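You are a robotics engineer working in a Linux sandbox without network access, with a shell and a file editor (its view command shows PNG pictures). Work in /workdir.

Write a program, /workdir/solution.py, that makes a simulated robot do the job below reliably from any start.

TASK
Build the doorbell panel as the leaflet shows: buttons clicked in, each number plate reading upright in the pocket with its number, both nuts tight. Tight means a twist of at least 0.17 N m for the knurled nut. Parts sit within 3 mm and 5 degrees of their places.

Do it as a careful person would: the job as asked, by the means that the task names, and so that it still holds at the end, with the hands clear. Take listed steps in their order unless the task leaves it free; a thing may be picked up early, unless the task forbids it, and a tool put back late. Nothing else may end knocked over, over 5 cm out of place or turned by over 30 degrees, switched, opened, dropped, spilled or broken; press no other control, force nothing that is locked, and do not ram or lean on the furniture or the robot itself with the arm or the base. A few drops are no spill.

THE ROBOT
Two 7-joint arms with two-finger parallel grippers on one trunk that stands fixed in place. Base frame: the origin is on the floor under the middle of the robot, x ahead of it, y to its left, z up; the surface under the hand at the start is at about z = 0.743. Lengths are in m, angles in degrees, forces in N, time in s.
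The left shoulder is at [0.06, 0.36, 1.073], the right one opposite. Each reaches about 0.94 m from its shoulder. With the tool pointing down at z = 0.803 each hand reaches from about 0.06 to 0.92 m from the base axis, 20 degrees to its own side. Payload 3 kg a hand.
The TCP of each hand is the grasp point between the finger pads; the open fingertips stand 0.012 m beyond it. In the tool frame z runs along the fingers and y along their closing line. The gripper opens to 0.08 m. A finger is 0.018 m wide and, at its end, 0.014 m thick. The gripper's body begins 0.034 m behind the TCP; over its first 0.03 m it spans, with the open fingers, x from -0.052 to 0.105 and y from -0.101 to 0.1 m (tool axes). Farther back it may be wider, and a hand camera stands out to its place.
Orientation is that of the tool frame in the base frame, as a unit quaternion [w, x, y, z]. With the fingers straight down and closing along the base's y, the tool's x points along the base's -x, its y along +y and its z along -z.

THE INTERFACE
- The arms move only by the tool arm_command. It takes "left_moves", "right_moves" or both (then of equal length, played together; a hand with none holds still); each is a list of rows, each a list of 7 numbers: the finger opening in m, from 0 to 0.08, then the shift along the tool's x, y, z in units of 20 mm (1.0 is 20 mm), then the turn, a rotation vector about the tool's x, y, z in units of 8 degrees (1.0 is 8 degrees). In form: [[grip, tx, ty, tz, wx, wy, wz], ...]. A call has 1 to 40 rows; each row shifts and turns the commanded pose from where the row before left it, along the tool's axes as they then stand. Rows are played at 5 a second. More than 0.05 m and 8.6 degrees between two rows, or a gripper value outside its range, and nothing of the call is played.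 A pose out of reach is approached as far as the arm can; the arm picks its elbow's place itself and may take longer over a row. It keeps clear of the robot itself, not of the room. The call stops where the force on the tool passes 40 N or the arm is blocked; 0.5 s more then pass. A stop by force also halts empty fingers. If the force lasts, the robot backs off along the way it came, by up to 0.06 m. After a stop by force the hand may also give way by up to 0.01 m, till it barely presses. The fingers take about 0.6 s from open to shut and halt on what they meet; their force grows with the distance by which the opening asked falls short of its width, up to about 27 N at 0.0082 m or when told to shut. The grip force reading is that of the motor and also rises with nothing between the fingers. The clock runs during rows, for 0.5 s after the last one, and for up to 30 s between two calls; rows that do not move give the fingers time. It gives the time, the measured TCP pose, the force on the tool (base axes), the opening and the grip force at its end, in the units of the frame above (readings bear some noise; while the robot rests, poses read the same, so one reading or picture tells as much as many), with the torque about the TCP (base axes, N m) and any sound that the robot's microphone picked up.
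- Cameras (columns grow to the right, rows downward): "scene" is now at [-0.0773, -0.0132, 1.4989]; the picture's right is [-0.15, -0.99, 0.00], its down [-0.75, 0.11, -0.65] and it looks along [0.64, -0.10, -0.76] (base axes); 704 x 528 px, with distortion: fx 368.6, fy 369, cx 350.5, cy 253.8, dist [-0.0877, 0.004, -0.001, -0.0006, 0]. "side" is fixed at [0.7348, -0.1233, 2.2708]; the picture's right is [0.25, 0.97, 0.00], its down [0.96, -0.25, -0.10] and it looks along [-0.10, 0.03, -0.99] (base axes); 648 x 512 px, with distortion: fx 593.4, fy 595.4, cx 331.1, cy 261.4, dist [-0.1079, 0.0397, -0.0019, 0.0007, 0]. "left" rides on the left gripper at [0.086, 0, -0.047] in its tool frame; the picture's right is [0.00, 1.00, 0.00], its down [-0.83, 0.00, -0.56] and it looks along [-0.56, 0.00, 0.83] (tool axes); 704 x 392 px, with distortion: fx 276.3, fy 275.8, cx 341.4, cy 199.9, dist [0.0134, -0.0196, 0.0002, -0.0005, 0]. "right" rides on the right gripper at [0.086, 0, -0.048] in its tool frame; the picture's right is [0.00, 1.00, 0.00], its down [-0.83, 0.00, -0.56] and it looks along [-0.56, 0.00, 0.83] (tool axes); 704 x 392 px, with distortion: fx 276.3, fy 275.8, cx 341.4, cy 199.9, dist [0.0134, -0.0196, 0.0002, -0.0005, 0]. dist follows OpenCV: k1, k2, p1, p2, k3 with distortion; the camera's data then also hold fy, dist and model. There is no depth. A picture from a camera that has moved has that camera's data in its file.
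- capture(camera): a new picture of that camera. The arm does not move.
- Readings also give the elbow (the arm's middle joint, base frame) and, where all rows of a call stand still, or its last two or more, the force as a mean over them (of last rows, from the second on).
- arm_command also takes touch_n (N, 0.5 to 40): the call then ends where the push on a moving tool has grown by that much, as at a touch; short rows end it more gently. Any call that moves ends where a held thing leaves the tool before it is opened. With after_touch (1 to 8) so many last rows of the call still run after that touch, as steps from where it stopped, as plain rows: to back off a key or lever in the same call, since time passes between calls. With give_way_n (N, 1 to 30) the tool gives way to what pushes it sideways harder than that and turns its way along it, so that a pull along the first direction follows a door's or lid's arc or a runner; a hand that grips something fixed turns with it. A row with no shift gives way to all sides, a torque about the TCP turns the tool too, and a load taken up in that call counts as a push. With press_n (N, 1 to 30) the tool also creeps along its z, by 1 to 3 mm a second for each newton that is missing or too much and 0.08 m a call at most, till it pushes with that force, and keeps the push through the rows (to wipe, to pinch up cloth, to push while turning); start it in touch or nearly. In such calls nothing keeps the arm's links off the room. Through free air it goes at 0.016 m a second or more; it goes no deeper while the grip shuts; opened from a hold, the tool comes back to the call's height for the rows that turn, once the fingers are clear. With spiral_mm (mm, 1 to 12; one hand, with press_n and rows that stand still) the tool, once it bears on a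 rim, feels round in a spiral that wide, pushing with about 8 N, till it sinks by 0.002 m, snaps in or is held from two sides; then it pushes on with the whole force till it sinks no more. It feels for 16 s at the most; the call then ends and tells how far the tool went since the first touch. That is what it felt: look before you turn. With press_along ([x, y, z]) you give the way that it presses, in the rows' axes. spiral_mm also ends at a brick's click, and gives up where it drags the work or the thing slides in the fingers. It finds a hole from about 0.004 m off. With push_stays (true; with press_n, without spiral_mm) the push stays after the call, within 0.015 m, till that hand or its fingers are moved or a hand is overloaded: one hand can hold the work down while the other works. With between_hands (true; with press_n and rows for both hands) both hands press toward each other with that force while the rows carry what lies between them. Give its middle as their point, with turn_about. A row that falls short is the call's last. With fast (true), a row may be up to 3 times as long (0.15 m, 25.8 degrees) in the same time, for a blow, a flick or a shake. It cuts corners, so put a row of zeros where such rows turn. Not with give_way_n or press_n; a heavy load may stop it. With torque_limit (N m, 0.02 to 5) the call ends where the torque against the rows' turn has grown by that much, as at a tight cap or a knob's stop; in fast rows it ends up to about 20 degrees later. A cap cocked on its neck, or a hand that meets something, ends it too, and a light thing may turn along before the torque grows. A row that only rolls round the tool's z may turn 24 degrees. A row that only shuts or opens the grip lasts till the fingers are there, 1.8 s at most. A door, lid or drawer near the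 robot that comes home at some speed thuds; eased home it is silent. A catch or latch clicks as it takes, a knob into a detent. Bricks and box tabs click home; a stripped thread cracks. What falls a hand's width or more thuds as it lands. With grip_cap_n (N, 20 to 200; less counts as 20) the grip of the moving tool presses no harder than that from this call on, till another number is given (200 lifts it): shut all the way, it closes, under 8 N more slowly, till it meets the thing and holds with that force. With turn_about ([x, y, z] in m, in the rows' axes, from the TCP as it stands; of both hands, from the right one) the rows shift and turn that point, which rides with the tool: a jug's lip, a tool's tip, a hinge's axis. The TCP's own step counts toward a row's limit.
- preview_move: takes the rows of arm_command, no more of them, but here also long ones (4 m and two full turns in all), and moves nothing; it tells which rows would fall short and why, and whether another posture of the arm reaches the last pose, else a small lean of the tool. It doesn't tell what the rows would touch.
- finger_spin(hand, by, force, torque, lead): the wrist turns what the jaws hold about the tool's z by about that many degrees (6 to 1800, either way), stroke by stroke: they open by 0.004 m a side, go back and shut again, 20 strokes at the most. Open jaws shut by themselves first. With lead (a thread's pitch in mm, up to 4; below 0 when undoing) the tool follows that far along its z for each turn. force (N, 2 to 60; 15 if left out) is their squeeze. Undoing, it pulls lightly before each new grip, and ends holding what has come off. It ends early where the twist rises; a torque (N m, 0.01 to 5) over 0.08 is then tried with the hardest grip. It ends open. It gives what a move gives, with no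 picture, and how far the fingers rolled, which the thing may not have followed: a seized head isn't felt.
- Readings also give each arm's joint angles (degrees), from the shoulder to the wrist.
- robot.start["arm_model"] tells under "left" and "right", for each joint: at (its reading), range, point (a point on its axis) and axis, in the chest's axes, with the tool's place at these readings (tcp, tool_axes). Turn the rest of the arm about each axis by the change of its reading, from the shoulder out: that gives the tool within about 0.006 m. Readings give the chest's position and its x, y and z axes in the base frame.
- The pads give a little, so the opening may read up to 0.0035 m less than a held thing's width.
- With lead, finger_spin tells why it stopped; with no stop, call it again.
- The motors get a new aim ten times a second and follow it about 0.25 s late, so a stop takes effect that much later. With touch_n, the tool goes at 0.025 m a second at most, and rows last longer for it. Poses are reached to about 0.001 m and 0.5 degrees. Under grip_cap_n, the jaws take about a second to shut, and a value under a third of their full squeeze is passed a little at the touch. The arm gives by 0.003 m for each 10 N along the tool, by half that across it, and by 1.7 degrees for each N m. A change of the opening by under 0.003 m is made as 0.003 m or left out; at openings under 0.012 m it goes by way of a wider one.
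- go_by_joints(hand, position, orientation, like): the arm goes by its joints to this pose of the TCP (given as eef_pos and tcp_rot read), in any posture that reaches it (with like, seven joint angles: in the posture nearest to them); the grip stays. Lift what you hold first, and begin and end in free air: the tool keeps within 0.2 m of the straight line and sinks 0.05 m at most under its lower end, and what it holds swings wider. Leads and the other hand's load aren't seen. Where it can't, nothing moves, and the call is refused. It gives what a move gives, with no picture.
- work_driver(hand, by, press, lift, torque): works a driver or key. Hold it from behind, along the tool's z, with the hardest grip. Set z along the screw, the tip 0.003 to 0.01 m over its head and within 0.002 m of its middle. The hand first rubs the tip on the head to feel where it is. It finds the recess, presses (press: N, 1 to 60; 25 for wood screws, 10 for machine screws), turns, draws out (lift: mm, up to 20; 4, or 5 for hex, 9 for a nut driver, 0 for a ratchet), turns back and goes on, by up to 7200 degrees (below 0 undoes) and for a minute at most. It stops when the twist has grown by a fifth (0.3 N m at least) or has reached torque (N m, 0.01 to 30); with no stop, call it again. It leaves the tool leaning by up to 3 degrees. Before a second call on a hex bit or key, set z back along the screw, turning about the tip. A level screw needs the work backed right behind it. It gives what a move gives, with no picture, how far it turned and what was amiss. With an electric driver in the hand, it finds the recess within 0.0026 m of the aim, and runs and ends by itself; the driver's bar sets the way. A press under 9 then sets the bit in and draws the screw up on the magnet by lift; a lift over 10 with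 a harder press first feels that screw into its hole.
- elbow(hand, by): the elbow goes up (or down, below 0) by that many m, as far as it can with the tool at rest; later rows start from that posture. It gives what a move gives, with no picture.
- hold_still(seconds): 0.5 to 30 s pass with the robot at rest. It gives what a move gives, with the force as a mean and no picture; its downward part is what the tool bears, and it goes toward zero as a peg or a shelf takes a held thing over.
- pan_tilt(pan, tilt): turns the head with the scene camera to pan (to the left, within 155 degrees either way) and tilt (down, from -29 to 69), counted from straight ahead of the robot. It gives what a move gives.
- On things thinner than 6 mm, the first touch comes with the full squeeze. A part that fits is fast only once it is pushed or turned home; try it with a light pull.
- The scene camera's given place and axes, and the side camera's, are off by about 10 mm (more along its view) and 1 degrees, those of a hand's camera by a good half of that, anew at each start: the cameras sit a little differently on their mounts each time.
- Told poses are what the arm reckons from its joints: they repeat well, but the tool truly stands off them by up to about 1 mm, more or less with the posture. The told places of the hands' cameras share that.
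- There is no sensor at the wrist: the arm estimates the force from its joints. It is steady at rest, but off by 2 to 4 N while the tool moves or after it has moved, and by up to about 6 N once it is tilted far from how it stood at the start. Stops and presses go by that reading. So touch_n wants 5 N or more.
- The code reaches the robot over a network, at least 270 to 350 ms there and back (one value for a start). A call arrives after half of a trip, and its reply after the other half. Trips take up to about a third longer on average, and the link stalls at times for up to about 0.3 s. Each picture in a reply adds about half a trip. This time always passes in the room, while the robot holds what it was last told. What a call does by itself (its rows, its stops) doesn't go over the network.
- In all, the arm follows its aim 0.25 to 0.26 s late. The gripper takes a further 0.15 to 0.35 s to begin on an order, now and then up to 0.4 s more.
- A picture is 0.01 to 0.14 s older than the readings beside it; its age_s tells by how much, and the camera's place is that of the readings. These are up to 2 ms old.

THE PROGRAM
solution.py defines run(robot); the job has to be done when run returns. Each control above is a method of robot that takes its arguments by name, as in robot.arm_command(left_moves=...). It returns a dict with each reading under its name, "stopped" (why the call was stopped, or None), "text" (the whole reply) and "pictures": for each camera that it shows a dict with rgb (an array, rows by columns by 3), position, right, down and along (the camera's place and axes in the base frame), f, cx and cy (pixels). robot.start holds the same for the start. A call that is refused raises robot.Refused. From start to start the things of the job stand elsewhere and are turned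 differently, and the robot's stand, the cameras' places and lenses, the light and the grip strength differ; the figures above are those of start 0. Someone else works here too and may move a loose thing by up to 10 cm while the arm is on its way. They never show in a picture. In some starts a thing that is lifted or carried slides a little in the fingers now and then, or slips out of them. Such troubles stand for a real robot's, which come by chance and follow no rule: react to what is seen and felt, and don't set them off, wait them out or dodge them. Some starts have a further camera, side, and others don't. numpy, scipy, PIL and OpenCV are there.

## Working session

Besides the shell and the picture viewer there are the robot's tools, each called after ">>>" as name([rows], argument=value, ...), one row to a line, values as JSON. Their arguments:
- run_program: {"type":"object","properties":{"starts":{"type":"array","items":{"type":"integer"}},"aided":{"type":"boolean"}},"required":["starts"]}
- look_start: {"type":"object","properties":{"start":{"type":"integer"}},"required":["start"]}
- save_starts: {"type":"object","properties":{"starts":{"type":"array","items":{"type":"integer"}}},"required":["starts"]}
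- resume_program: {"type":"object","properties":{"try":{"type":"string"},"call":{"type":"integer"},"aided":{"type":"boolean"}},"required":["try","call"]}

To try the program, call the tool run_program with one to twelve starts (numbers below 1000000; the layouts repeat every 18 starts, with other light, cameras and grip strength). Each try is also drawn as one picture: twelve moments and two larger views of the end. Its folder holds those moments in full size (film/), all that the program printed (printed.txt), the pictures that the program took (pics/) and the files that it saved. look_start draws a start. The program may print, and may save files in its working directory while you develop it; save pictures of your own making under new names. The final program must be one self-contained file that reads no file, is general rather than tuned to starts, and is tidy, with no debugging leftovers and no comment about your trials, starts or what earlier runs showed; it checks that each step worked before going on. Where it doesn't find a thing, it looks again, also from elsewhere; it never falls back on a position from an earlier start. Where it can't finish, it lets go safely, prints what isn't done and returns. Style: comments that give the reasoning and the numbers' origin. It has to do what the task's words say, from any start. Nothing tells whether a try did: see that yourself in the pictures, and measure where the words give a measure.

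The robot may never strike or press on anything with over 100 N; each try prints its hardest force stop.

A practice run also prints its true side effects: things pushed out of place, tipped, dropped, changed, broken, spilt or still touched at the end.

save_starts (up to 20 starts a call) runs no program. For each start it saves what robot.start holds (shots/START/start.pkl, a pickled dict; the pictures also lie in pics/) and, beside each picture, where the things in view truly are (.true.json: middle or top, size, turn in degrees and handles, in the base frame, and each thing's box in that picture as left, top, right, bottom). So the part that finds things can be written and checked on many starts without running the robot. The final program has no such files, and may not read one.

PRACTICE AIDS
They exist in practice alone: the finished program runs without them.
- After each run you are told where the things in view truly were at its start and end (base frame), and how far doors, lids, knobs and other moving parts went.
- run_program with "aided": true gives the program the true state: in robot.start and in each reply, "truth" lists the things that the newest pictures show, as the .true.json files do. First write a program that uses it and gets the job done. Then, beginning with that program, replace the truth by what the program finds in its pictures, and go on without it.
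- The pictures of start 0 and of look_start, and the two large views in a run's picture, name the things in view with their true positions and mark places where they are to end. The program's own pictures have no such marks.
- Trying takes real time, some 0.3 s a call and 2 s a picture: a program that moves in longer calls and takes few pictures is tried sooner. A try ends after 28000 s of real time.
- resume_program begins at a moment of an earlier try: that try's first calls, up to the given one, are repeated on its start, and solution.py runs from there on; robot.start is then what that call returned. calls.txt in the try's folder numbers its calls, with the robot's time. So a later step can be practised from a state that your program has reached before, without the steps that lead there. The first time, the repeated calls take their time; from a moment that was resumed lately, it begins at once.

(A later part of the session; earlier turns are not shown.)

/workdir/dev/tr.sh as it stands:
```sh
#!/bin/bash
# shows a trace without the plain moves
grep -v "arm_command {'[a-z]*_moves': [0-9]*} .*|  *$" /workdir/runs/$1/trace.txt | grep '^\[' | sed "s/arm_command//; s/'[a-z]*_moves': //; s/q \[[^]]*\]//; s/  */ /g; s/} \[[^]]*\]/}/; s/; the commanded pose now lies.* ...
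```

```bash
cd /workdir && dev/tr.sh 016_start4 300 | cut -c1-330 | head -120
```

```text
[4 181s] FIT button [-0.42 -0.2 -0.21 -0. 0. 0. ]
[6 185s] err [-0.54 3.35 7.9 -0.17 -0.06 -0.16]
[7 187s] moved by closing [ 0.08 -0.41 -3.3 0.32 -0.01 0.16]
[10 189s] INHAND [-0.98 -0.75 -0.33 3.38 0.56 -0. ]
[12 196s] err [-0.81 0.02 -1.62 -0. 0. 0. ]
[13 196s] INHAND [ 3.15 -0.56 -0.71 -2.22 6.42 0. ]
[14 199s] {8, 'touch_n': 6} F [1.0, -0.5, 1.4] gap 0.0146 23.9 | {'stopped in row 8 (left hand)': "the force on the tool changed by as much as was asked"}
[14 199s] SEAT [-0.07 0.48 -2.52 -0. 0. 0. ]
[19 206s] {9, 'touch_n': 5} F [-0.7, 0.1, 0.3] gap 0.0 19.5 | {'stopped in row 4 (left hand)': "the force on the tool changed by as much as was asked"}
[19 206s] TOP [ 0.35 0.09 1.49 -0.17 -0.06 -0.16]
[20 207s] PUSH 0 [ 0.13 -0.3 1.29] [-0.5 0.8 4.2]
[21 208s] PUSH -1 [ 0.13 -0.3 1.29] [-0.5 0.8 4.2]
[22 209s] PUSH -2 [ 0.04 -0.19 1.19] [ 0.3 -0.3 5.2]
[23 211s] PUSH -3 [ 0.03 -0.29 1.19] [0.4 0.2 7.3]
[24 212s] {2} F [-4.2, 0.9, 17.4] gap 0.0 19.2 | {'heard': 'snap'}
[24 212s] PUSH -4 [ 0.88 0.67 -0.11] [-4.2 0.9 17.4]
[25 213s] PUSH -5 [ 0.68 0.58 -0.21] [-4.3 -0.4 25. ]
[26 214s] {2} F [-0.3, 0.5, 0.7] gap 0.0101 0.1 | {'stopped in row 2 (left hand)': 'the force on the tool passed its limit at 40 N (the readings are from after the stop); the commanded pose is now the measured one'}
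[26 214s] PUSH -6 [ 1.31 1.25 -0.11] [-0.3 0.5 0.7]
[27 216s] PUSH -7 [0.8 0.97 0.09] [-2.3 -1.8 17.1]
[28 217s] PUSH -8 [ 0.9 1.07 -0.11] [-6. 1. 34.2]
[29 218s] {2} F [-0.4, 0.3, 7.0] gap 0.0 0.0 | {'stopped in row 2 (left hand)': 'the force on the tool passed its limit at 51 N (the readings are from after the stop); the commanded pose is now the measured one'}
[29 218s] PUSH -9 [0.97 2.46 0.29] [-0.4 0.3 7. ]
[31 221s] {9, 'touch_n': 5} F [-0.9, 0.8, 0.0] gap 0.0 0.1 | {'stopped in row 4 (left hand)': "the force on the tool changed by as much as was asked"}
[31 221s] TOP [-0.29 -0.68 0.19 -0.01 0.09 0.09]
[37 229s] FIT button [-0.3 -0.34 -0.01 -0. 0. -0. ]
[39 233s] err [ 0.32 1.04 -0.76 0.06 -0.31 -0.32]
[40 235s] moved by closing [ 0.09 -0.1 0.1 0. 0. 0. ]
[43 237s] INHAND [-1.13 -0.26 0.55 -0.76 -0.85 0. ]
[45 244s] err [-0.29 0.08 0.67 -0.01 -0.49 -0.4 ]
[46 244s] INHAND [-1.88 -0.3 0.73 0.33 -1.81 0. ]
[47 247s] {8, 'touch_n': 6} F [-1.5, 1.1, 1.3] gap 0.0148 23.8 | {'stopped in row 7 (left hand)': "the force on the tool changed by as much as was asked"}
[47 247s] SEAT [ 0.43 0.34 1.77 -0.01 -0.49 -0.4 ]
[52 254s] {9, 'touch_n': 5} F [0.2, -0.3, 1.7] gap 0.0 19.2 | {'stopped in row 5 (left hand)': "the force on the tool changed by as much as was asked"}
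[52 254s] TOP [0.33 0.25 1.6 0.08 0.34 0.33]
[53 257s] {10, 'touch_n': 30} F [-2.5, 0.8, 3.0] gap 0.0 19.4 | {'heard': 'snap', 'stopped in row 10 (left hand)': "the force on the tool changed by as much as was asked"}
[53 257s] PRESSED [ 0.06 0.86 0.4 0.06 -0.47 -0.16]
[55 260s] {9, 'touch_n': 5} F [-1.2, 0.0, -1.5] gap 0.0 18.9 | {'stopped in row 4 (left hand)': "the force on the tool changed by as much as was asked"}
[55 260s] TOP [ 0.22 0.05 0.3 0.15 -0.07 0. ]
[61 268s] FIT face plate [ 0.33 -0.35 0.36 0. -0. -0.06]
[63 273s] err [ 0.24 -0.61 0.28 -0.12 0.05 0.15]
[64 274s] moved by closing [-0.09 0.1 0.1 0. -0. -0.11]
[67 276s] INHAND [ 0.06 -0.21 0.03 0.06 -0.06 -0.02]
[68 279s] hold_still {'seconds': 1} F [-2.8, 0.1, -1.3] gap 0.0224 0.1 | 
[68 279s] [-0.8 -1.5 -3.7] [ 0.11 -0.02 0.07]
[69 279s] INHAND [ 0.06 -0.2 0.04 0.07 -0.05 -0.02]
[71 285s] err [ 0.09 1.52 -1.11 0.18 0.27 0.04]
[72 285s] INHAND [-0.02 0. 0.02 0. -0.03 -0. ]
[73 289s] {16, 'touch_n': 12} F [-1.2, 1.8, -1.4] gap 0.0129 24.5 | {'stopped in row 12 (left hand)': "the force on the tool changed by as much as was asked"}
[73 289s] SEAT [0.6 1.19 7.69 0.52 0.14 0.04]
[80 303s] go_by_joints {'hand': 'right'} F [-0.4, 0.1, -0.3] gap 0.0801 0.0 | 
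[84 307s] FIT nut [ 0.03 -0.22 0.12 -0. -0. 0. ]
[86 311s] err [-0.56 0.86 0.8 0.1 0.18 -0.02]
[87 312s] moved by closing [ 0. -0. -0.1 0. 0. 0. ]
[90 314s] INHAND [ 0.3 -0.04 -0.59 0.11 0.61 0. ]
[92 321s] err [-0.32 0.32 0.53 0.01 0.18 0.25]
[93 321s] INHAND [ 0.34 0.08 -0.63 -0.39 1.02 0. ]
[94 326s] {21, 'touch_n': 6} F [-1.5, -0.5, -3.1] gap 0.0241 24.4 | {'stopped in row 16 (right hand)': "the force on the tool changed by as much as was asked"}
[94 326s] SEAT [ 0.1 0.59 -10.97 0.08 0.1 0.25]
[96 346s] finger_spin {'hand': 'right', 'by': 360, 'lead': 1.0, 'torque': 0.25} F [0.8, 0.2, -1.8] gap 0.0381 0.1 | {'fingers rolled': '360.0', 'strokes': '3'}
[96 346s] SPIN [ 1.89 0.2 -10.37 -0.59 -0.3 -179.99] [('left_mean force', [-0.85, -0.83, 0.86]), ('right_mean force', [0.22, 0.21, -1.61]), ('stops so far', '4, the hardest at 57 N'), ('fingers rolled', 360.0), ('strokes', 3)]
```

```bash
cd /workdir && cat src/10_geometry.py src/20_view.py src/25_calibration.py
```

```text
"""Builds the doorbell panel in the leaflet's order: speaker, eight buttons, number
plates 1-4 and 5-8, face plate, two knurled nuts.

The back panel is fixed to the bench, so everything is planned in its frame: the origin
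is the middle of its top, x runs to the right as its digits read, y away from the
reader, z up. The panel also serves as the target on which each hand camera is
calibrated. Parts are found by fitting their edges to the hand cameras' pictures. A part
that can't go straight to its place (tipped over, or out of the placing arm's reach) is
first set down on the mat, as often as it takes to right it.

Lengths are in m, angles in degrees, forces in N, unless a name or comment says otherwise.
"""
import itertools

import cv2
import numpy as np
from scipy.optimize import least_squares
from scipy.spatial.transform import Rotation

MM = 0.001
X, Y, Z = np.eye(3)

# ---- The kit and the bench, measured by triangulation in calibrated hand pictures. ----
PANEL_HALF = np.array([140, 80]) * MM
ROWS = np.array([54, 18, -18, -54]) * MM
SOCKETS = np.array([[x * MM, y] for x in (-46, 47) for y in ROWS])
POCKETS = np.array([[x * MM, y] for x in (-8, 85) for y in ROWS])  # numbered 1 to 8
SPEAKER_WELL = np.array([-88, 36]) * MM
STUDS = np.array([[-118, -40], [126, 0]]) * MM
STUD_TOP = 20 * MM
FLOOR = -6 * MM  # of sockets, pockets and the well
MAT_Z, BENCH_Z = -30 * MM, -39 * MM
MAT = np.array([[-0.440, -0.210], [0.420, 0.130]])  # lower and upper corner
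TAPE = np.array([[-0.310, 0.130], [0.190, 0.170]])
BENCH = np.array([[-0.600, -0.240], [0.780, 0.520]])
# Centroid of each printed digit from the middle of its pocket.
DIGIT_OFFSETS = np.array([[-0.27, -0.62], [-0.04, -0.20], [0.38, -0.06], [0.33, -0.21],
                          [-0.18, 0.18], [-0.45, -0.13], [-0.11, 1.62], [-0.22, 0.04]]) * MM
DIGITS = np.c_[POCKETS + DIGIT_OFFSETS, np.full(8, -5.5 * MM)]
# The bench's height is told as about 0.743 m; this only seeds the search for the panel.
PANEL_HEIGHT_GUESS = 0.743 - BENCH_Z

# ---- The gripper, from the robot's description. ----
TIP = 12 * MM  # fingertips beyond the TCP
FINGER_HALF_WIDTH, FINGER_THICKNESS = 9 * MM, 14 * MM
OPEN = 80 * MM


class Trouble(Exception):
    """A step didn't work out; the caller looks again and retries."""


# ======================================================================================
# Poses: 4 x 4 matrices, singly or stacked
# ======================================================================================

def pose(place=(0, 0, 0), axes=np.eye(3)):
    place, axes = np.asarray(place, float), np.asarray(axes, float)
    result = np.zeros(np.broadcast_shapes(place.shape[:-1], axes.shape[:-2]) + (4, 4))
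    result[..., :3, :3], result[..., :3, 3], result[..., 3, 3] = axes, place, 1
    return result


def shift(x=0.0, y=0.0, z=0.0):
    return pose(np.stack(np.broadcast_arrays(x, y, z), -1))


def turn(axis, degrees):
    vector = np.radians(degrees)[..., None] * np.asarray(axis, float)
    matrix = Rotation.from_rotvec(vector.reshape(-1, 3)).as_matrix()
    return pose(axes=matrix.reshape(vector.shape + (3,)))


def inverse(frame):
    axes = np.swapaxes(frame[..., :3, :3], -1, -2)
    return pose(-(axes @ frame[..., :3, 3:])[..., 0], axes)


def rotated(frame, vectors):
    return np.asarray(vectors) @ np.swapaxes(frame[..., :3, :3], -1, -2)


def placed(frame, points):
    """Points (n x 3) given in the frame, in the frame's parent."""
    return rotated(frame, points) + frame[..., None, :3, 3]


def rotation_vector(frame):
    """In radians."""
    matrix = frame[..., :3, :3]
    return Rotation.from_matrix(matrix.reshape(-1, 3, 3)).as_rotvec().reshape(matrix.shape[:-1])


def difference(start, end):
    """Shift and rotation vector (radians), both in the parent's axes, from start to end."""
    return np.concatenate([end[..., :3, 3] - start[..., :3, 3],
                           rotation_vector(end @ inverse(start))], -1)


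def nudged(frame, step):
    """The frame shifted and turned about its own origin: the reverse of difference()."""
    spin = turn(step[..., 3:], np.degrees(1.0))
    return pose(frame[..., :3, 3] + step[..., :3], (spin @ frame)[..., :3, :3])


def length(vectors):
    return np.sqrt(np.einsum("...i,...i", vectors, vectors))


def unit(vectors):
    return vectors / (length(vectors)[..., None] + 1e-12)


def apart(a, b):
    """Distance and angle between two poses."""
    step = difference(a, b)
    return length(step[..., :3]), np.degrees(length(step[..., 3:]))


def angle_between(a, b):
    return np.degrees(np.arccos(np.clip(np.sum(unit(a) * unit(b), -1), -1, 1)))


def wrapped(degrees):
    return (degrees + 180) % 360 - 180


# Fingers straight down, closing along the panel's x, the camera on the reader's side.
DOWN = pose(axes=np.array([-Y, -X, -Z]).T)


def aim(place, yaw=0.0, pitch=0.0, roll=0.0):
    """A tool pose. Pitch turns about the closing line and raises the camera."""
    return pose(place) @ turn(Z, yaw) @ DOWN @ turn(Y, pitch) @ turn(X, roll)


def grid(*values):
    """Every combination of the values, as one flat array for each."""
    return [v.ravel() for v in np.meshgrid(*values, indexing="ij")]


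def inside(points, corners, margin=0.0):
    x, y = points[..., 0], points[..., 1]
    return ((x >= corners[0][0] - margin) & (x <= corners[1][0] + margin)
            & (y >= corners[0][1] - margin) & (y <= corners[1][1] + margin))


def box_distance(points, low, high):
    """Signed distance from a box that is aligned with the axes."""
    excess = np.maximum(np.asarray(low) - points, points - np.asarray(high))
    deepest = np.maximum(np.maximum(excess[..., 0], excess[..., 1]), excess[..., 2])
    return length(np.maximum(excess, 0)) + np.minimum(deepest, 0)


def box_corners(low, high):
    return np.array(list(itertools.product(*zip(low, high))))


# ======================================================================================
# Pictures
# ======================================================================================

def sample(image, pixels, interpolation=cv2.INTER_LINEAR):
    """The image's values at an array of pixel positions of any shape."""
    flat = pixels.reshape(-1, 2).astype(np.float32)
    count = len(flat)
    block = np.zeros((count // 1024 + 1, 1024, 2), np.float32)  # remap limits each side
    block.reshape(-1, 2)[:count] = flat
    values = cv2.remap(image, block, None, interpolation, borderMode=cv2.BORDER_CONSTANT)
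    return values.reshape(-1, *image.shape[2:])[:count].reshape(pixels.shape[:-1] + image.shape[2:])


def plane(low, high, step, z=0.0):
    """A level raster of points: rows run along y, columns along x."""
    x, y = np.meshgrid(np.arange(low[0], high[0] + step / 2, step),
                       np.arange(low[1], high[1] + step / 2, step))
    return np.stack([x, y, np.full_like(x, z)], -1)


def finger_blocks(gap):
    """Corners (tool frame) of each finger's pad and of the slanted stem behind it."""
    pad = [(0, TIP), (FINGER_THICKNESS, TIP), (0, -7 * MM), (FINGER_THICKNESS, -7 * MM)]
    stem = [(9 * MM, -5 * MM), (16 * MM, -5 * MM), (16 * MM, -24 * MM), (27 * MM, -24 * MM)]
    return [np.array([[x, side * (gap / 2 + y), z] for y, z in outline
                      for x in (-FINGER_HALF_WIDTH, FINGER_HALF_WIDTH)])
            for side in (-1, 1) for outline in (pad, stem)]


class View:
    """One picture and the camera that took it."""

    def __init__(self, picture):
        self.rgb = np.asarray(picture["rgb"], np.uint8)
        axes = np.array([picture["right"], picture["down"], picture["along"]]).T
        self.told = pose(picture["position"], Rotation.from_matrix(axes).as_matrix())
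        self.camera = self.told
        self.focal = np.array([picture["f"], picture.get("fy", picture["f"])])
        self.centre = np.array([picture["cx"], picture["cy"]]) - 0.5  # told from the corner
        self.distortion = np.array(picture.get("dist", np.zeros(5)), float)
        self.told_tool = self.tool = self.gap = None  # known for a hand's picture
        self._usable = self._slopes = None

    @property
    def eye(self):
        return self.camera[:3, 3]

    def project(self, points):
        local = (points - self.eye) @ self.camera[:3, :3]
        depth = np.maximum(local[..., 2], 1e-4)
        x, y = local[..., 0] / depth, local[..., 1] / depth
        # The lens model folds back beyond the picture's corners, so it is frozen there.
        r2 = np.minimum(x * x + y * y, 2.6)
        k1, k2, p1, p2, k3 = self.distortion
        gain = 1 + r2 * (k1 + r2 * (k2 + r2 * k3)) + np.clip(2 * (p1 * y + p2 * x), -0.1, 0.1)
        return (np.stack([x * gain + p2 * r2, y * gain + p1 * r2], -1)
                * self.focal + self.centre)

    def rays(self, pixels):
        wanted = (pixels - self.centre) / self.focal
        flat = cv2.undistortPoints(wanted.reshape(-1, 1, 2), np.eye(3), self.distortion)
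        flat = flat.reshape(pixels.shape)
        return unit(rotated(self.camera, np.concatenate([flat, np.ones_like(flat[..., :1])], -1)))

    def on_level(self, rays, z):
        """Where the rays meet the level z."""
        return self.eye + rays * ((z - self.eye[2]) / np.minimum(rays[..., 2], -1e-3))[..., None]

    @property
    def usable(self):
        """Mask of the pixels that show neither the border nor the hand's own fingers."""
        if self._usable is None:
            self._usable = np.zeros(self.rgb.shape[:2], np.uint8)
            self._usable[3:-3, 3:-3] = 1
            if self.tool is not None:
                for block in finger_blocks(self.gap):
                    self.paint(self._usable, placed(self.tool, block), 0, margin=3)
        return self._usable

    def paint(self, mask, points, value, margin=0):
        """Fills the outline of a convex body in a mask."""
        pixels = np.clip(self.project(points), -3000, 3000)
        hull = cv2.convexHull(np.round(pixels).astype(np.int32))
        cv2.fillConvexPoly(mask, hull, value)
        if margin:
            cv2.polylines(mask, [hull], True, value, 2 * margin)

    def sees(self, points):
        return sample(self.usable, self.project(points), cv2.INTER_NEAREST) > 0

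    def colours(self, points):
        return sample(self.rgb, self.project(points)).astype(np.float32)

    @property
    def slopes(self):
        """Gradients of log colour across and down, which don't depend on the light."""
        if self._slopes is None:
            logs = np.log(cv2.GaussianBlur(self.rgb.astype(np.float32), (0, 0), 0.8) + 20)
            self._slopes = [cv2.Sobel(logs, cv2.CV_32F, dx, 1 - dx, scale=1 / 8) for dx in (1, 0)]
        return self._slopes

    def across(self, points, tangents):
        """Pixels of points on edges, and the unit normals of those edges in the picture."""
        pixels = self.project(points)
        along = unit(self.project(points + 0.2 * MM * tangents) - pixels)
        return pixels, np.stack([-along[..., 1], along[..., 0]], -1)

    def contrast(self, pixels, normals):
        """The colour gradient along the normals, less what runs across them."""
        gx, gy = (sample(g, pixels) for g in self.slopes)
        nx, ny = normals[..., :1].astype(np.float32), normals[..., 1:].astype(np.float32)
        return np.maximum(length(gx * nx + gy * ny) - length(gx * ny - gy * nx), 0)

    def snap(self, pixels, normals, reach):
        """Moves expected edge pixels along their normals onto the nearest strong edge.

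        Returns the new pixels and their contrast.
        """
        steps = np.arange(-reach - 0.5, reach + 0.6, 0.5)
        line = pixels[:, None] + steps[:, None] * normals[:, None]
        strength = self.contrast(line, normals[:, None])
        peaks = (strength[:, 1:-1] >= strength[:, :-2]) & (strength[:, 1:-1] > strength[:, 2:])
        strength, steps = strength[:, 1:-1] * peaks, steps[1:-1]
        best = np.argmax(np.sqrt(strength) * np.exp(-(steps / reach) ** 2), 1)
        # The lens blurs in linear light: only there is the steepest point the true edge.
        near = steps[best][:, None] + np.arange(-2.0, 2.1, 0.25)
        line = pixels[:, None] + near[..., None] * normals[:, None]
        light = sample(self.rgb.astype(np.float32), line, cv2.INTER_CUBIC) ** 2
        slope = length(light[:, 2:] - light[:, :-2])
        weight = np.maximum(slope - 0.7 * slope.max(1, keepdims=True), 0) + 1e-6
        offset = np.sum(weight * near[:, 1:-1], 1) / weight.sum(1)
        return pixels + offset[:, None] * normals, strength[np.arange(len(best)), best]


# ======================================================================================
# Finding the back panel, and calibrating a hand on it
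# ======================================================================================

PANEL_RIM = 20 * MM  # of mat around the panel that is part of its template


def panel_template(step):
    """Brightness and greenness of the empty panel, seen from above."""
    points = plane(-PANEL_HALF - PANEL_RIM, PANEL_HALF + PANEL_RIM, step)
    on_mat = ~inside(points, [-PANEL_HALF, PANEL_HALF])
    bright = 0.45 * on_mat + 0.45 * (length(points[..., :2] - SPEAKER_WELL) < 23 * MM)
    for pocket, socket in zip(POCKETS, SOCKETS):
        for half, gain in (((23 * MM, 11 * MM), 0.4), ((4 * MM, 7 * MM), 0.45)):
            bright += gain * inside(points, [pocket - half, pocket + half])
        bright += 0.5 * (length(points[..., :2] - socket) < 4 * MM)
    return cv2.GaussianBlur(np.dstack([bright, 0.45 * on_mat]).astype(np.float32), (0, 0), 1)


def match_panel(view, frame, reach, yaws, step):
    """Best match of the panel's template within reach of the frame's origin: score, pose."""
    template = panel_template(step)
    points = placed(frame, plane((-reach, -reach), (reach, reach), step))
    seen = view.sees(points)
    if not seen.any():
        return 0.0, frame
    logs = np.log(view.colours(points) + 10)
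    green = np.clip(2 * logs[..., 1] - logs[..., 0] - logs[..., 2], 0, 0.6)
    picture = np.dstack([logs.mean(2), green])
    blank = np.median(picture[seen], 0)
    picture[~seen] = blank
    middle = (len(picture) - 1) / 2
    best = 0.0, frame
    for yaw in yaws:
        spin = cv2.getRotationMatrix2D((middle, middle), float(yaw), 1)
        level = cv2.warpAffine(picture, spin, picture.shape[:2], borderValue=blank.tolist())
        scores = cv2.matchTemplate(level, template, cv2.TM_CCOEFF_NORMED)
        # A blank area correlates with anything, so half the template's contrast is asked.
        power = cv2.matchTemplate(level, template, cv2.TM_CCOEFF)
        scores[power < 0.4 * template.var((0, 1)).sum() * template[..., 0].size] = 0
        _, score, _, corner = cv2.minMaxLoc(scores)
        if score > best[0]:
            x, y = (np.array(corner) - middle) * step + PANEL_HALF + PANEL_RIM
            best = score, frame @ turn(Z, yaw) @ shift(x, y)
    return best


def find_digits(view, panel):
    """Numbers and pixels of the centroids of the pockets' digits that the view shows."""
    window = plane((-9 * MM, -10 * MM), (9 * MM, 10 * MM), 0.25 * MM)
    numbers, pixels = [], []
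    for number, centre in enumerate(DIGITS):
        for _ in range(4):
            points = placed(panel, centre + window)
            grey = view.colours(points).min(2)
            dark, light = np.percentile(grey, [35, 97])
            ink = np.clip(2 * (grey - dark) / (light - dark + 1e-6) - 0.5, 0, 1) + 1e-9
            centre = centre + np.tensordot(ink, window, 2) / ink.sum()
        cut_off = max(ink[[0, -1]].max(), ink[:, [0, -1]].max()) > 0.3
        # The pocket's rim hides part of a digit that is seen too much aslant.
        sight = rotated(inverse(panel), view.eye - points[0, 0])
        steep = abs(sight[0]) < 2.5 * sight[2] and abs(sight[1]) < 0.75 * sight[2]
        if light > 1.3 * dark and steep and not cut_off and view.sees(points).all():
            numbers.append(number)
            pixels.append(view.project(placed(panel, centre[None]))[0])
    return numbers, np.reshape(pixels, (-1, 2))


def find_outline(view, panel):
    """Points on the panel's top edges that stand against the mat: points, pixels, normals."""
    share = np.linspace(-0.9, 0.9, 8)
    outward = np.repeat([X, -X, Y, -Y], len(share), 0)
    tangents = np.cross(Z, outward)
    points = (outward + np.tile(share, 4)[:, None] * tangents) * [*PANEL_HALF, 0]
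    there = placed(panel, points)
    pixels, normals = view.across(there, rotated(panel, tangents))
    pixels, contrast = view.snap(pixels, normals, 4)
    wall_hidden = np.sum((view.eye - there) * rotated(panel, outward), 1) < -10 * MM
    good = view.sees(there) & wall_hidden & (contrast > 0.04)
    return points[good], pixels[good], normals[good]


class Sighting:
    """The marks of the panel that one hand picture shows."""

    def __init__(self, view, panel):
        self.view = view
        self.numbers, self.digits = find_digits(view, panel)
        self.rim, self.rim_pixels, self.rim_normals = find_outline(view, panel)

    def misses(self):
        """In pixels, for the camera as the view now has it."""
        digits = self.view.project(DIGITS[self.numbers]) - self.digits
        rim = np.sum((self.view.project(self.rim) - self.rim_pixels) * self.rim_normals, 1)
        return np.r_[digits.ravel(), 0.5 * rim]


class Calibration:
    """Where the panel stands as one arm reckons, and how its camera sits on the mount."""

    # What each value may be off by: the panel's place and turn (it lies level), and the
    # camera's place and turn (after the robot's description).
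    SPREAD = np.r_[[0.05] * 3, np.radians([0.05, 0.05, 10]), [5 * MM, 5 * MM, 10 * MM], np.radians([0.7] * 3)]
    PIXEL_NOISE = 0.4

    def __init__(self, panel):
        self.seed = self.panel = panel
        self.values = np.zeros(len(self.SPREAD))
        self.sightings = []

    def apply(self, view):
        view.camera = inverse(self.panel) @ view.told @ nudged(np.eye(4), self.values[6:])
        view.tool = inverse(self.panel) @ view.told_tool

    def misses(self, scaled):
        self.values = scaled * self.SPREAD
        self.panel = nudged(self.seed, self.values[:6])
        for sighting in self.sightings:
            self.apply(sighting.view)
        return np.concatenate([scaled] + [each.misses() / self.PIXEL_NOISE for each in self.sightings])

    def solve(self):
        self.misses(least_squares(self.misses, self.values / self.SPREAD, loss="soft_l1").x)

    def add(self, view):
        """Takes in one more picture; tells whether it shows the panel."""
        reach, yaws = (0.2, [0]) if self.sightings else (0.25, np.arange(-9, 9.1, 1.5))
        panel = match_panel(view, np.eye(4), reach, yaws, 2 * MM)[1]
        earlier = self.sightings
        # The second pass finds the marks anew, from where the first one expects them.
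        for guess in (panel, np.eye(4)):
            sighting = Sighting(view, guess)
            self.sightings = earlier + [sighting]
            self.solve()
        if len(sighting.numbers) >= 4 and np.median(np.abs(sighting.misses())) < 1:
            return True
        self.sightings = earlier
        self.solve()
        return False
```

```bash
cd /workdir && cat src/30_shapes.py src/32_fit.py src/40_arm.py
```

```text
# ======================================================================================
# The parts' shapes
# ======================================================================================

class Prism:
    """An upright cylinder (radius) or box (two half widths) of a part. Sizes are in mm.

    One without height is a mark on a face. Trust is less for rounded or mirroring edges,
    which don't show quite where they are.
    """

    def __init__(self, half, bottom, top, material, centre=(0, 0), trust=1.0, facing=1):
        self.half, self.centre = np.atleast_1d(half) * MM, np.array([*centre, 0]) * MM
        self.bottom, self.top = bottom * MM, top * MM
        self.material, self.trust, self.facing = material, trust, facing
        self.round, self.flat = len(self.half) == 1, bottom == top

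    def distance(self, points):
        across = (points - self.centre)[..., :2]
        across = length(across)[..., None] if self.round else np.abs(across)
        along = np.maximum(self.bottom - points[..., 2:], points[..., 2:] - self.top)
        excess = np.concatenate([across - self.half, along], -1)
        deepest = np.maximum(np.maximum(excess[..., 0], excess[..., 1]), excess[..., -1])
        return length(np.maximum(excess, 0)) + np.minimum(deepest, 0)

    def corners(self, sides):
        if self.round:
            return self.centre + self.half * turn(Z, np.arange(sides) * 360 / sides)[:, :3, 0]
        return self.centre + np.array([[1, -1, 0], [1, 1, 0], [-1, 1, 0], [-1, -1, 0]]) * [*self.half, 0]

    def edges(self, spacing):
        """Rows of: point, tangent, the normals of the two faces, sharpness, trust."""
        rows = []

        def line(a, b, one, other, sharp):
            count = max(1, round(length(b - a) / spacing))
            for share in (np.arange(count) + 0.5) / count:
                rows.append([*(a + share * (b - a)), *unit(b - a), *one, *other, sharp, self.trust])

        sides = max(16, round(6.3 * self.half[0] / spacing))
        ring = self.corners(sides)
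        if self.round:  # the middles of the polygon's sides are to lie on the circle
            ring = self.centre + (ring - self.centre) / np.cos(np.pi / sides)
        ends = [(self.top, self.facing)] if self.flat else [(self.top, 1), (self.bottom, -1)]
        for (a, b), (z, up) in itertools.product(zip(ring, np.roll(ring, -1, 0)), ends):
            line(a + z * Z, b + z * Z, up * Z, up * Z if self.flat else unit(np.cross(b - a, Z)), True)
        if not self.flat:
            ring = self.corners(48)
            normals = unit(np.cross(ring - np.roll(ring, 1, 0), Z))
            for corner, one, other in zip(ring, normals, np.roll(normals, -1, 0)):
                line(corner + self.bottom * Z, corner + self.top * Z, one, other, not self.round)
        return np.array(rows)


class Shape:
    """A kind of part. Its origin is the middle of its outline and height, z points up."""

    def __init__(self, name, height, prisms, spacing, rests):
        self.name, self.height, self.prisms = name, height * MM, prisms
        self.solids = [prism for prism in prisms if not prism.flat]
        self.round = all(prism.round for prism in prisms)
        self.rests = np.array(rests)  # the ways in which it can lie on a level top
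        self.edges = np.concatenate([prism.edges(spacing * MM) for prism in prisms])
        self.hull = np.concatenate([solid.corners(16) + z * Z for solid in self.solids
                                    for z in (solid.bottom, solid.top)])
        self.radius = length(self.hull).max()
        self.skin, self.normals, self.materials = self.cover(1.6 * spacing * MM)
        self._shown = {}

    def distance(self, points):
        return np.min([solid.distance(points) for solid in self.solids], 0)

    def cover(self, spacing):
        """Evenly spread points on the surface, their normals and their materials."""
        ticks = np.arange(-self.radius, self.radius, spacing)
        # A skew lattice meets all faces alike.
        points = rotated(turn(unit(np.array([1, 2, 3])), 50), np.stack(grid(ticks, ticks, ticks), 1))
        points = points[np.abs(self.distance(points)) < spacing / 2]
        normals = unit(np.stack([self.distance(points + 1e-5 * axis) - self.distance(points)
                                 for axis in (X, Y, Z)], 1))
        points = points - self.distance(points)[:, None] * normals
        materials = np.full(len(points), self.prisms[0].material, object)
        for prism in self.prisms:
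            # A mark may stand a little proud of the face that bears it.
            onto = points * [1, 1, 0] + prism.top * Z if prism.flat else points
            bears = (prism.distance(onto) < 0.01 * MM) & (length(onto - points) < 2 * MM)
            points[bears], materials[bears] = onto[bears], prism.material
        return points, normals, materials

    def unhidden(self, points, eye):
        """Which of the points on the part the part itself doesn't hide from the eye."""
        way = np.geomspace(0.7 * MM, 50 * MM, 14)[:, None, None] * unit(eye - points)
        return self.distance(points + way).min(0) > -0.05 * MM

    def visible_edges(self, eye):
        """Points, tangents and trust of the edges that show from the eye (part's frame)."""
        sight = unit(eye - self.edges[:, :3])
        one, other = (np.sum(sight * self.edges[:, i:i + 3], 1) > 0 for i in (6, 9))
        edges = self.edges[np.where(self.edges[:, 12] > 0, one | other, one ^ other)]
        edges = edges[self.unhidden(edges[:, :3], eye)]
        return edges[:, :3], edges[:, 3:6], edges[:, 13]

    def shown(self, eyes):
        """For each eye (part's frame), the area with which each point of the skin shows."""
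        sights = unit(eyes)
        cells, which = np.unique(np.round(4 * sights), axis=0, return_inverse=True)
        for cell in map(tuple, cells):
            if cell not in self._shown:
                far = 0.15 * unit(np.array(cell))
                self._shown[cell] = self.unhidden(self.skin + 0.7 * MM * self.normals, far)
        table = np.array([self._shown[cell] for cell in map(tuple, cells)])
        return np.maximum(sights @ self.normals.T, 0) * table[which.ravel()] * (4 / len(self.skin))


def tipped(*degrees):
    return [turn(X, angle) for angle in degrees]


SPEAKER = Shape("speaker", 16, [Prism(23, -7.5, 7.5, "black")], 4, tipped(0, 90))
BUTTON = Shape("button", 19, [Prism(8, -9.2, 6.7, "brass"), Prism(5.65, 8.3, 8.3, "white")],
               1.7, tipped(0, 90, 180))
NUT = Shape("nut", 16, [Prism(12.3, -3, 8, "steel"), Prism(7, -8, -3, "steel", trust=0.5),
                        Prism(3.35, 8, 8, "hole"), Prism(3.35, -8, -8, "hole", facing=-1)], 1.8, tipped(0, 43, 90, 180))
PLATE_COLOURS = ["red", "orange", "yellow", "green", "teal", "blue", "purple", "pink"]  # 1 to 8
PLATES = [Shape(f"plate {number}", 16,
                [Prism((23.7, 10.7), -8, -3.9, colour, trust=0.4), Prism((21.7, 8.7), -3.9, 7.7, colour, trust=0.6),
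                 Prism((16, 6), 8.2, 8.2, "white")], 2.5, tipped(0, 100, 180) + [turn(Y, 100)])
          for number, colour in enumerate(PLATE_COLOURS, 1)]
BAR_X = 26 * MM
FACE_PLATE = Shape("face plate", 24,
                   [Prism(PANEL_HALF / MM, -12, -9.7, "steel"), Prism((6, 60), -9.7, 11, "white", (BAR_X / MM, 0), 0.2),
                    Prism(27, -9.7, 3, "steel", SPEAKER_WELL / MM, 0.2)]
                   + [Prism(half, -9.7, -9.7, "window", centre / MM) for half, centres in
                      (((23.25, 10.3), POCKETS), (9.4, SOCKETS), (4.2, STUDS)) for centre in centres],
                   7, tipped(0))
def edge_matches(shape, frame, view, reach):
    """The part's visible edge points, the pixels they snap to, their normals and weights."""
    points, tangents, trust = shape.visible_edges(placed(inverse(frame), view.eye[None])[0])
    seen = view.sees(placed(frame, points))
    pixels, normals = view.across(placed(frame, points[seen]), rotated(frame, tangents[seen]))
    pixels, contrast = view.snap(pixels, normals, reach)
    return points[seen], pixels, normals, trust[seen] * np.clip(contrast / 0.08 - 0.15, 0, 1)


def refine(shape, frame, views, spread, reaches=(4, 2.5, 1.5, 1.5)):
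    """Moves the part's edges onto the pictures' edges.

    The spread says how far it may shift (m) and turn (degrees) along each of the views' axes.
    """
    spread = np.r_[spread[:3], np.radians(spread[3:])]
    scaled = np.zeros(6)
    for reach in reaches:
        current = nudged(frame, scaled * spread)
        probes = nudged(current, 1e-5 * np.eye(6))
        misses, slopes, weights = [], [], []
        for view in views:
            points, pixels, normals, weight = edge_matches(shape, current, view, reach)
            miss = np.sum((view.project(placed(current, points)) - pixels) * normals, -1)
            probed = np.sum((view.project(placed(probes, points)) - pixels) * normals, -1)
            misses.append(miss)
            slopes.append((probed - miss).T / 1e-5 * spread)
            weights.append(weight)
        misses, slopes, weights = (np.concatenate(each) for each in (misses, slopes, weights))
        step = np.zeros(6)
        for tolerance in (reach, reach / 2, reach / 3, reach / 3):  # stray edges count ever less
            weighted = slopes.T * (weights / (1 + ((misses + slopes @ step) / tolerance) ** 2))
            step = -np.linalg.solve(weighted @ slopes + np.eye(6), weighted @ misses + scaled)
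        scaled += step
    return nudged(frame, scaled * spread)


# ======================================================================================
# The room and the arms
# ======================================================================================

# Furniture as boxes (low corner, high corner). The walls and the letter boxes (with their
# knobs) stand 8 mm and more proud of where the pictures put them.
FURNITURE = [
    ((*BENCH[0], BENCH_Z - 0.06), (*BENCH[1], BENCH_Z)),
    ((*MAT[0], BENCH_Z - 0.01), (*MAT[1], MAT_Z)),
    ((*-PANEL_HALF, MAT_Z - 0.01), (*PANEL_HALF, 0.0)),
    ((0.558, -0.348, 0.135), (1.0, 0.230, 0.750)),  # letter boxes
    ((0.546, 0.045, 0.180), (1.0, 0.090, 0.620)),  # their two columns of knobs
    ((0.546, -0.222, 0.180), (1.0, -0.177, 0.620)),
    ((0.740, -2.0, -1.0), (1.5, 1.0, 2.0)),  # right wall
    ((-1.5, -2.0, -1.0), (-0.610, 1.0, 2.0)),  # left wall
    ((-1.5, -2.0, -1.0), (-0.585, -0.290, 2.0)),  # its door frame
    ((-1.5, -0.600, 0.200), (-0.540, -0.360, 0.360)),  # the door's handle
    ((-1.5, -0.290, 0.420), (-0.570, 0.100, 0.800)),  # switches on the left wall
    ((-1.0, 0.180, 0.580), (1.0, 1.0, 2.0)),  # shelf
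] + [((*stud - 3 * MM, -0.01), (*stud + 3 * MM, STUD_TOP)) for stud in STUDS]

LEAFLET_SIZE = np.array([0.400, 0.290])
LEAFLET_LEAN = 20  # back from upright


class Room:
    """What the arms must keep clear of, apart from the parts."""

    def __init__(self):
        # Till it has been seen, the leaflet is taken to fill all the space behind the tape.
        self.leaflet = None
        self.margin = 40 * MM  # for travel; it shrinks once the panel is measured

    def clearance(self, points):
        nearest = np.full(points.shape[:-1], 1.0)
        flat = points.reshape(-1, 3)
        first, last = flat.min(0) - 0.15, flat.max(0) + 0.15
        for low, high in FURNITURE:
            if np.all(last > low) and np.all(first < high):
                nearest = np.minimum(nearest, box_distance(points, low, high))
        width, height = LEAFLET_SIZE
        frame, half = self.leaflet, width / 2 + 10 * MM
        if frame is None:
            frame, half = shift(y=TAPE[1, 1]) @ turn(X, -LEAFLET_LEAN), 0.35
        local = placed(inverse(frame), points)
        return np.minimum(nearest, box_distance(local, (-half, -8 * MM, -0.05),
                                                (half, 0.15, height + 10 * MM)))


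def finger_points(gap):
    """Points (tool frame) on the pads and the lower stems, close enough to catch a stud."""
    x, y, z = grid(np.linspace(-1, 1, 4) * FINGER_HALF_WIDTH,
                   np.linspace(0, FINGER_THICKNESS, 3), [TIP, 3 * MM, -6 * MM])
    stem_x, back = grid(np.linspace(-1, 1, 3) * 10 * MM, [0.4, 1.0])
    x, z = np.r_[x, stem_x], np.r_[z, -6 * MM - 22 * MM * back]
    y = np.r_[y, 16 * MM + 12 * MM * back] + gap / 2
    return np.r_[np.c_[x, y, z], np.c_[x, -y, z]]


def hand_spheres():
    """Spheres (x, y, z, radius in the tool frame) that cover gripper, camera and wrist."""
    body = [(x, y, z, 0.014) for x in (-0.020, 0.020) for y in np.linspace(-0.09, 0.09, 9)
            for z in (-0.046, -0.072, -0.098)]
    bulge = [(-0.043, y, -0.043, 0.012) for y in np.linspace(-0.09, 0.09, 7)]
    camera = [(x, y, z, 0.012) for x in (0.075, 0.097) for y in (-0.012, 0.012)
              for z in (-0.042, -0.066)] + [(0.060, 0, -0.085, 0.018)]
    wrist = [(0, 0, z, 0.050) for z in (-0.135, -0.170, -0.207, -0.245)]
    return np.array(body + bulge + camera + wrist + [(-0.060, 0, -0.125, 0.032)])


HAND_SPHERES = hand_spheres()


class Kinematics:
    """One arm's joints, after the robot's own description of them. Base frame."""

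    def __init__(self, start, side):
        model = start["arm_model"][side]
        chest = pose(start["chest position"], np.array(start["chest axes"]).T)
        self.at, self.limits = np.array(model["at"]), np.array(model["range"]) + [4, -4]
        self.limits[3, 0] = 30  # the elbow is straight at 27 degrees
        self.points = placed(chest, model["point"])
        self.axes = unit(rotated(chest, model["axis"]))
        tool_axes = Rotation.from_matrix(np.array(model["tool_axes"]).T).as_matrix()
        self.tool = chest @ pose(model["tcp"], tool_axes)
        self.twists = np.zeros((7, 4, 4))
        self.twists[:, :3, :3] = np.cross(np.eye(3), self.axes[:, None])
        self.twists[:, :3, 3] = np.cross(self.points, self.axes)
        # Spheres on the links: the joint they follow, the centre, the radius. The forearm
        # meets the wrist 0.08 m to one side; both sides are covered.
        upper, elbow, wrist = self.points[2], self.points[3], self.points[4]
        inward = self.axes[5] * (1 if side == "right" else -1)
        self.links = ([(2, upper, 0.07), (4, wrist, 0.058), (4, wrist + 0.08 * inward, 0.055)]
                      + [(3, elbow + s * self.axes[3], 0.065) for s in (-0.055, 0.055)]
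                      + [(4, wrist + s * (elbow - wrist) + 0.04 * inward, 0.075) for s in (0.3, 0.6)])

    def chain(self, joints):
        """How each link has moved from the described posture: 7 poses for each posture."""
        angles = np.radians(joints - self.at)[..., None, None]
        steps = np.eye(4) + np.sin(angles) * self.twists + (1 - np.cos(angles)) * (self.twists @ self.twists)
        for i in range(1, 7):
            steps[..., i, :, :] = steps[..., i - 1, :, :] @ steps[..., i, :, :]
        return steps

    def forward(self, joints):
        """The tool's pose and its Jacobian (6 x 7, for radians)."""
        chain = self.chain(joints)
        tool = chain[..., 6, :, :] @ self.tool
        axes = np.einsum("...jab,jb->...ja", chain[..., :3, :3], self.axes)
        points = np.einsum("...jab,jb->...ja", chain[..., :3, :3], self.points) + chain[..., :3, 3]
        levers = np.cross(axes, tool[..., None, :3, 3] - points)
        return tool, np.swapaxes(np.concatenate([levers, axes], -1), -1, -2)

    def approach(self, joints, goals, moving, rounds):
        """Damped Newton steps of some joints toward the goals: the joints, and which got there."""
        joints = joints.copy()
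        for _ in range(rounds):
            tool, jacobian = self.forward(joints)
            spin = 0.5 * np.cross(tool[:, :3, :3], goals[:, :3, :3], axis=1).sum(2)
            error = np.concatenate([goals[:, :3, 3] - tool[:, :3, 3], spin], 1)
            across = np.swapaxes(jacobian[:, :, moving], 1, 2)
            normal = across @ jacobian[:, :, moving] + 1e-4 * np.eye(len(moving))
            step = np.degrees(np.linalg.solve(normal, across @ error[..., None])[..., 0])
            joints[:, moving] += step / np.maximum(1, np.abs(step).max(1, keepdims=True) / 25)
        return joints, length(error) < 1e-3

    def slack(self, joints):
        """How far the joints stay inside their working range."""
        return np.minimum(joints - self.limits[:, 0], self.limits[:, 1] - joints).min(-1)

    def solve(self, goals, tuck=0.0):
        """Joint angles for a stack of tool poses, and which of them are in reach.

        The third joint is set by tuck: at zero the elbow is up, above zero it leans inward.
        """
        out = goals[:, :3, 3] - 0.2 * goals[:, :3, 2] - self.points[0]
        joints = np.tile([0.0, 10, -tuck, 115, 0, 55, 0], (len(goals), 1))
        joints[:, 0] = np.degrees(np.arctan2(out[:, 1], out[:, 0])) * self.axes[0, 2] + tuck
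        local = inverse(self.forward(joints)[0]) @ goals
        roll = np.arctan2(local[:, 1, 0] - local[:, 0, 1], local[:, 0, 0] + local[:, 1, 1])
        joints[:, 6] = np.degrees(roll) * np.sign(self.axes[6] @ self.tool[:3, 2])
        joints, there = self.approach(joints, goals, [0, 1, 3, 4, 5, 6], 14)
        middle = self.limits.mean(1)
        joints = middle + wrapped(joints - middle)
        return joints, there & (self.slack(joints) > 5)

    def follow(self, joints, poses):
        """The joint angles along a path, and where it is in reach.

        The robot moves its joints as little as it can, so its posture depends on the way.
        """
        postures, there = [joints[None]], []
        for goal in poses:
            posture, reached = self.approach(postures[-1], goal[None], list(range(7)), 4)
            postures.append(posture)
            there.append(reached[0] and self.slack(posture[0]) > min(0, self.slack(joints) - 1))
        return np.concatenate(postures[1:]), np.array(there)

    def spheres(self, joints):
        """Centres and radii of spheres that cover the arm and the hand without its fingers."""
        chain = self.chain(joints)
        links = [placed(chain[..., joint, :, :], centre[None]) for joint, centre, _ in self.links]
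        hand = placed(chain[..., 6, :, :] @ self.tool, HAND_SPHERES[:, :3])
        return (np.concatenate(links + [hand], -2),
                np.r_[[radius for _, _, radius in self.links], HAND_SPHERES[:, 3]])
```

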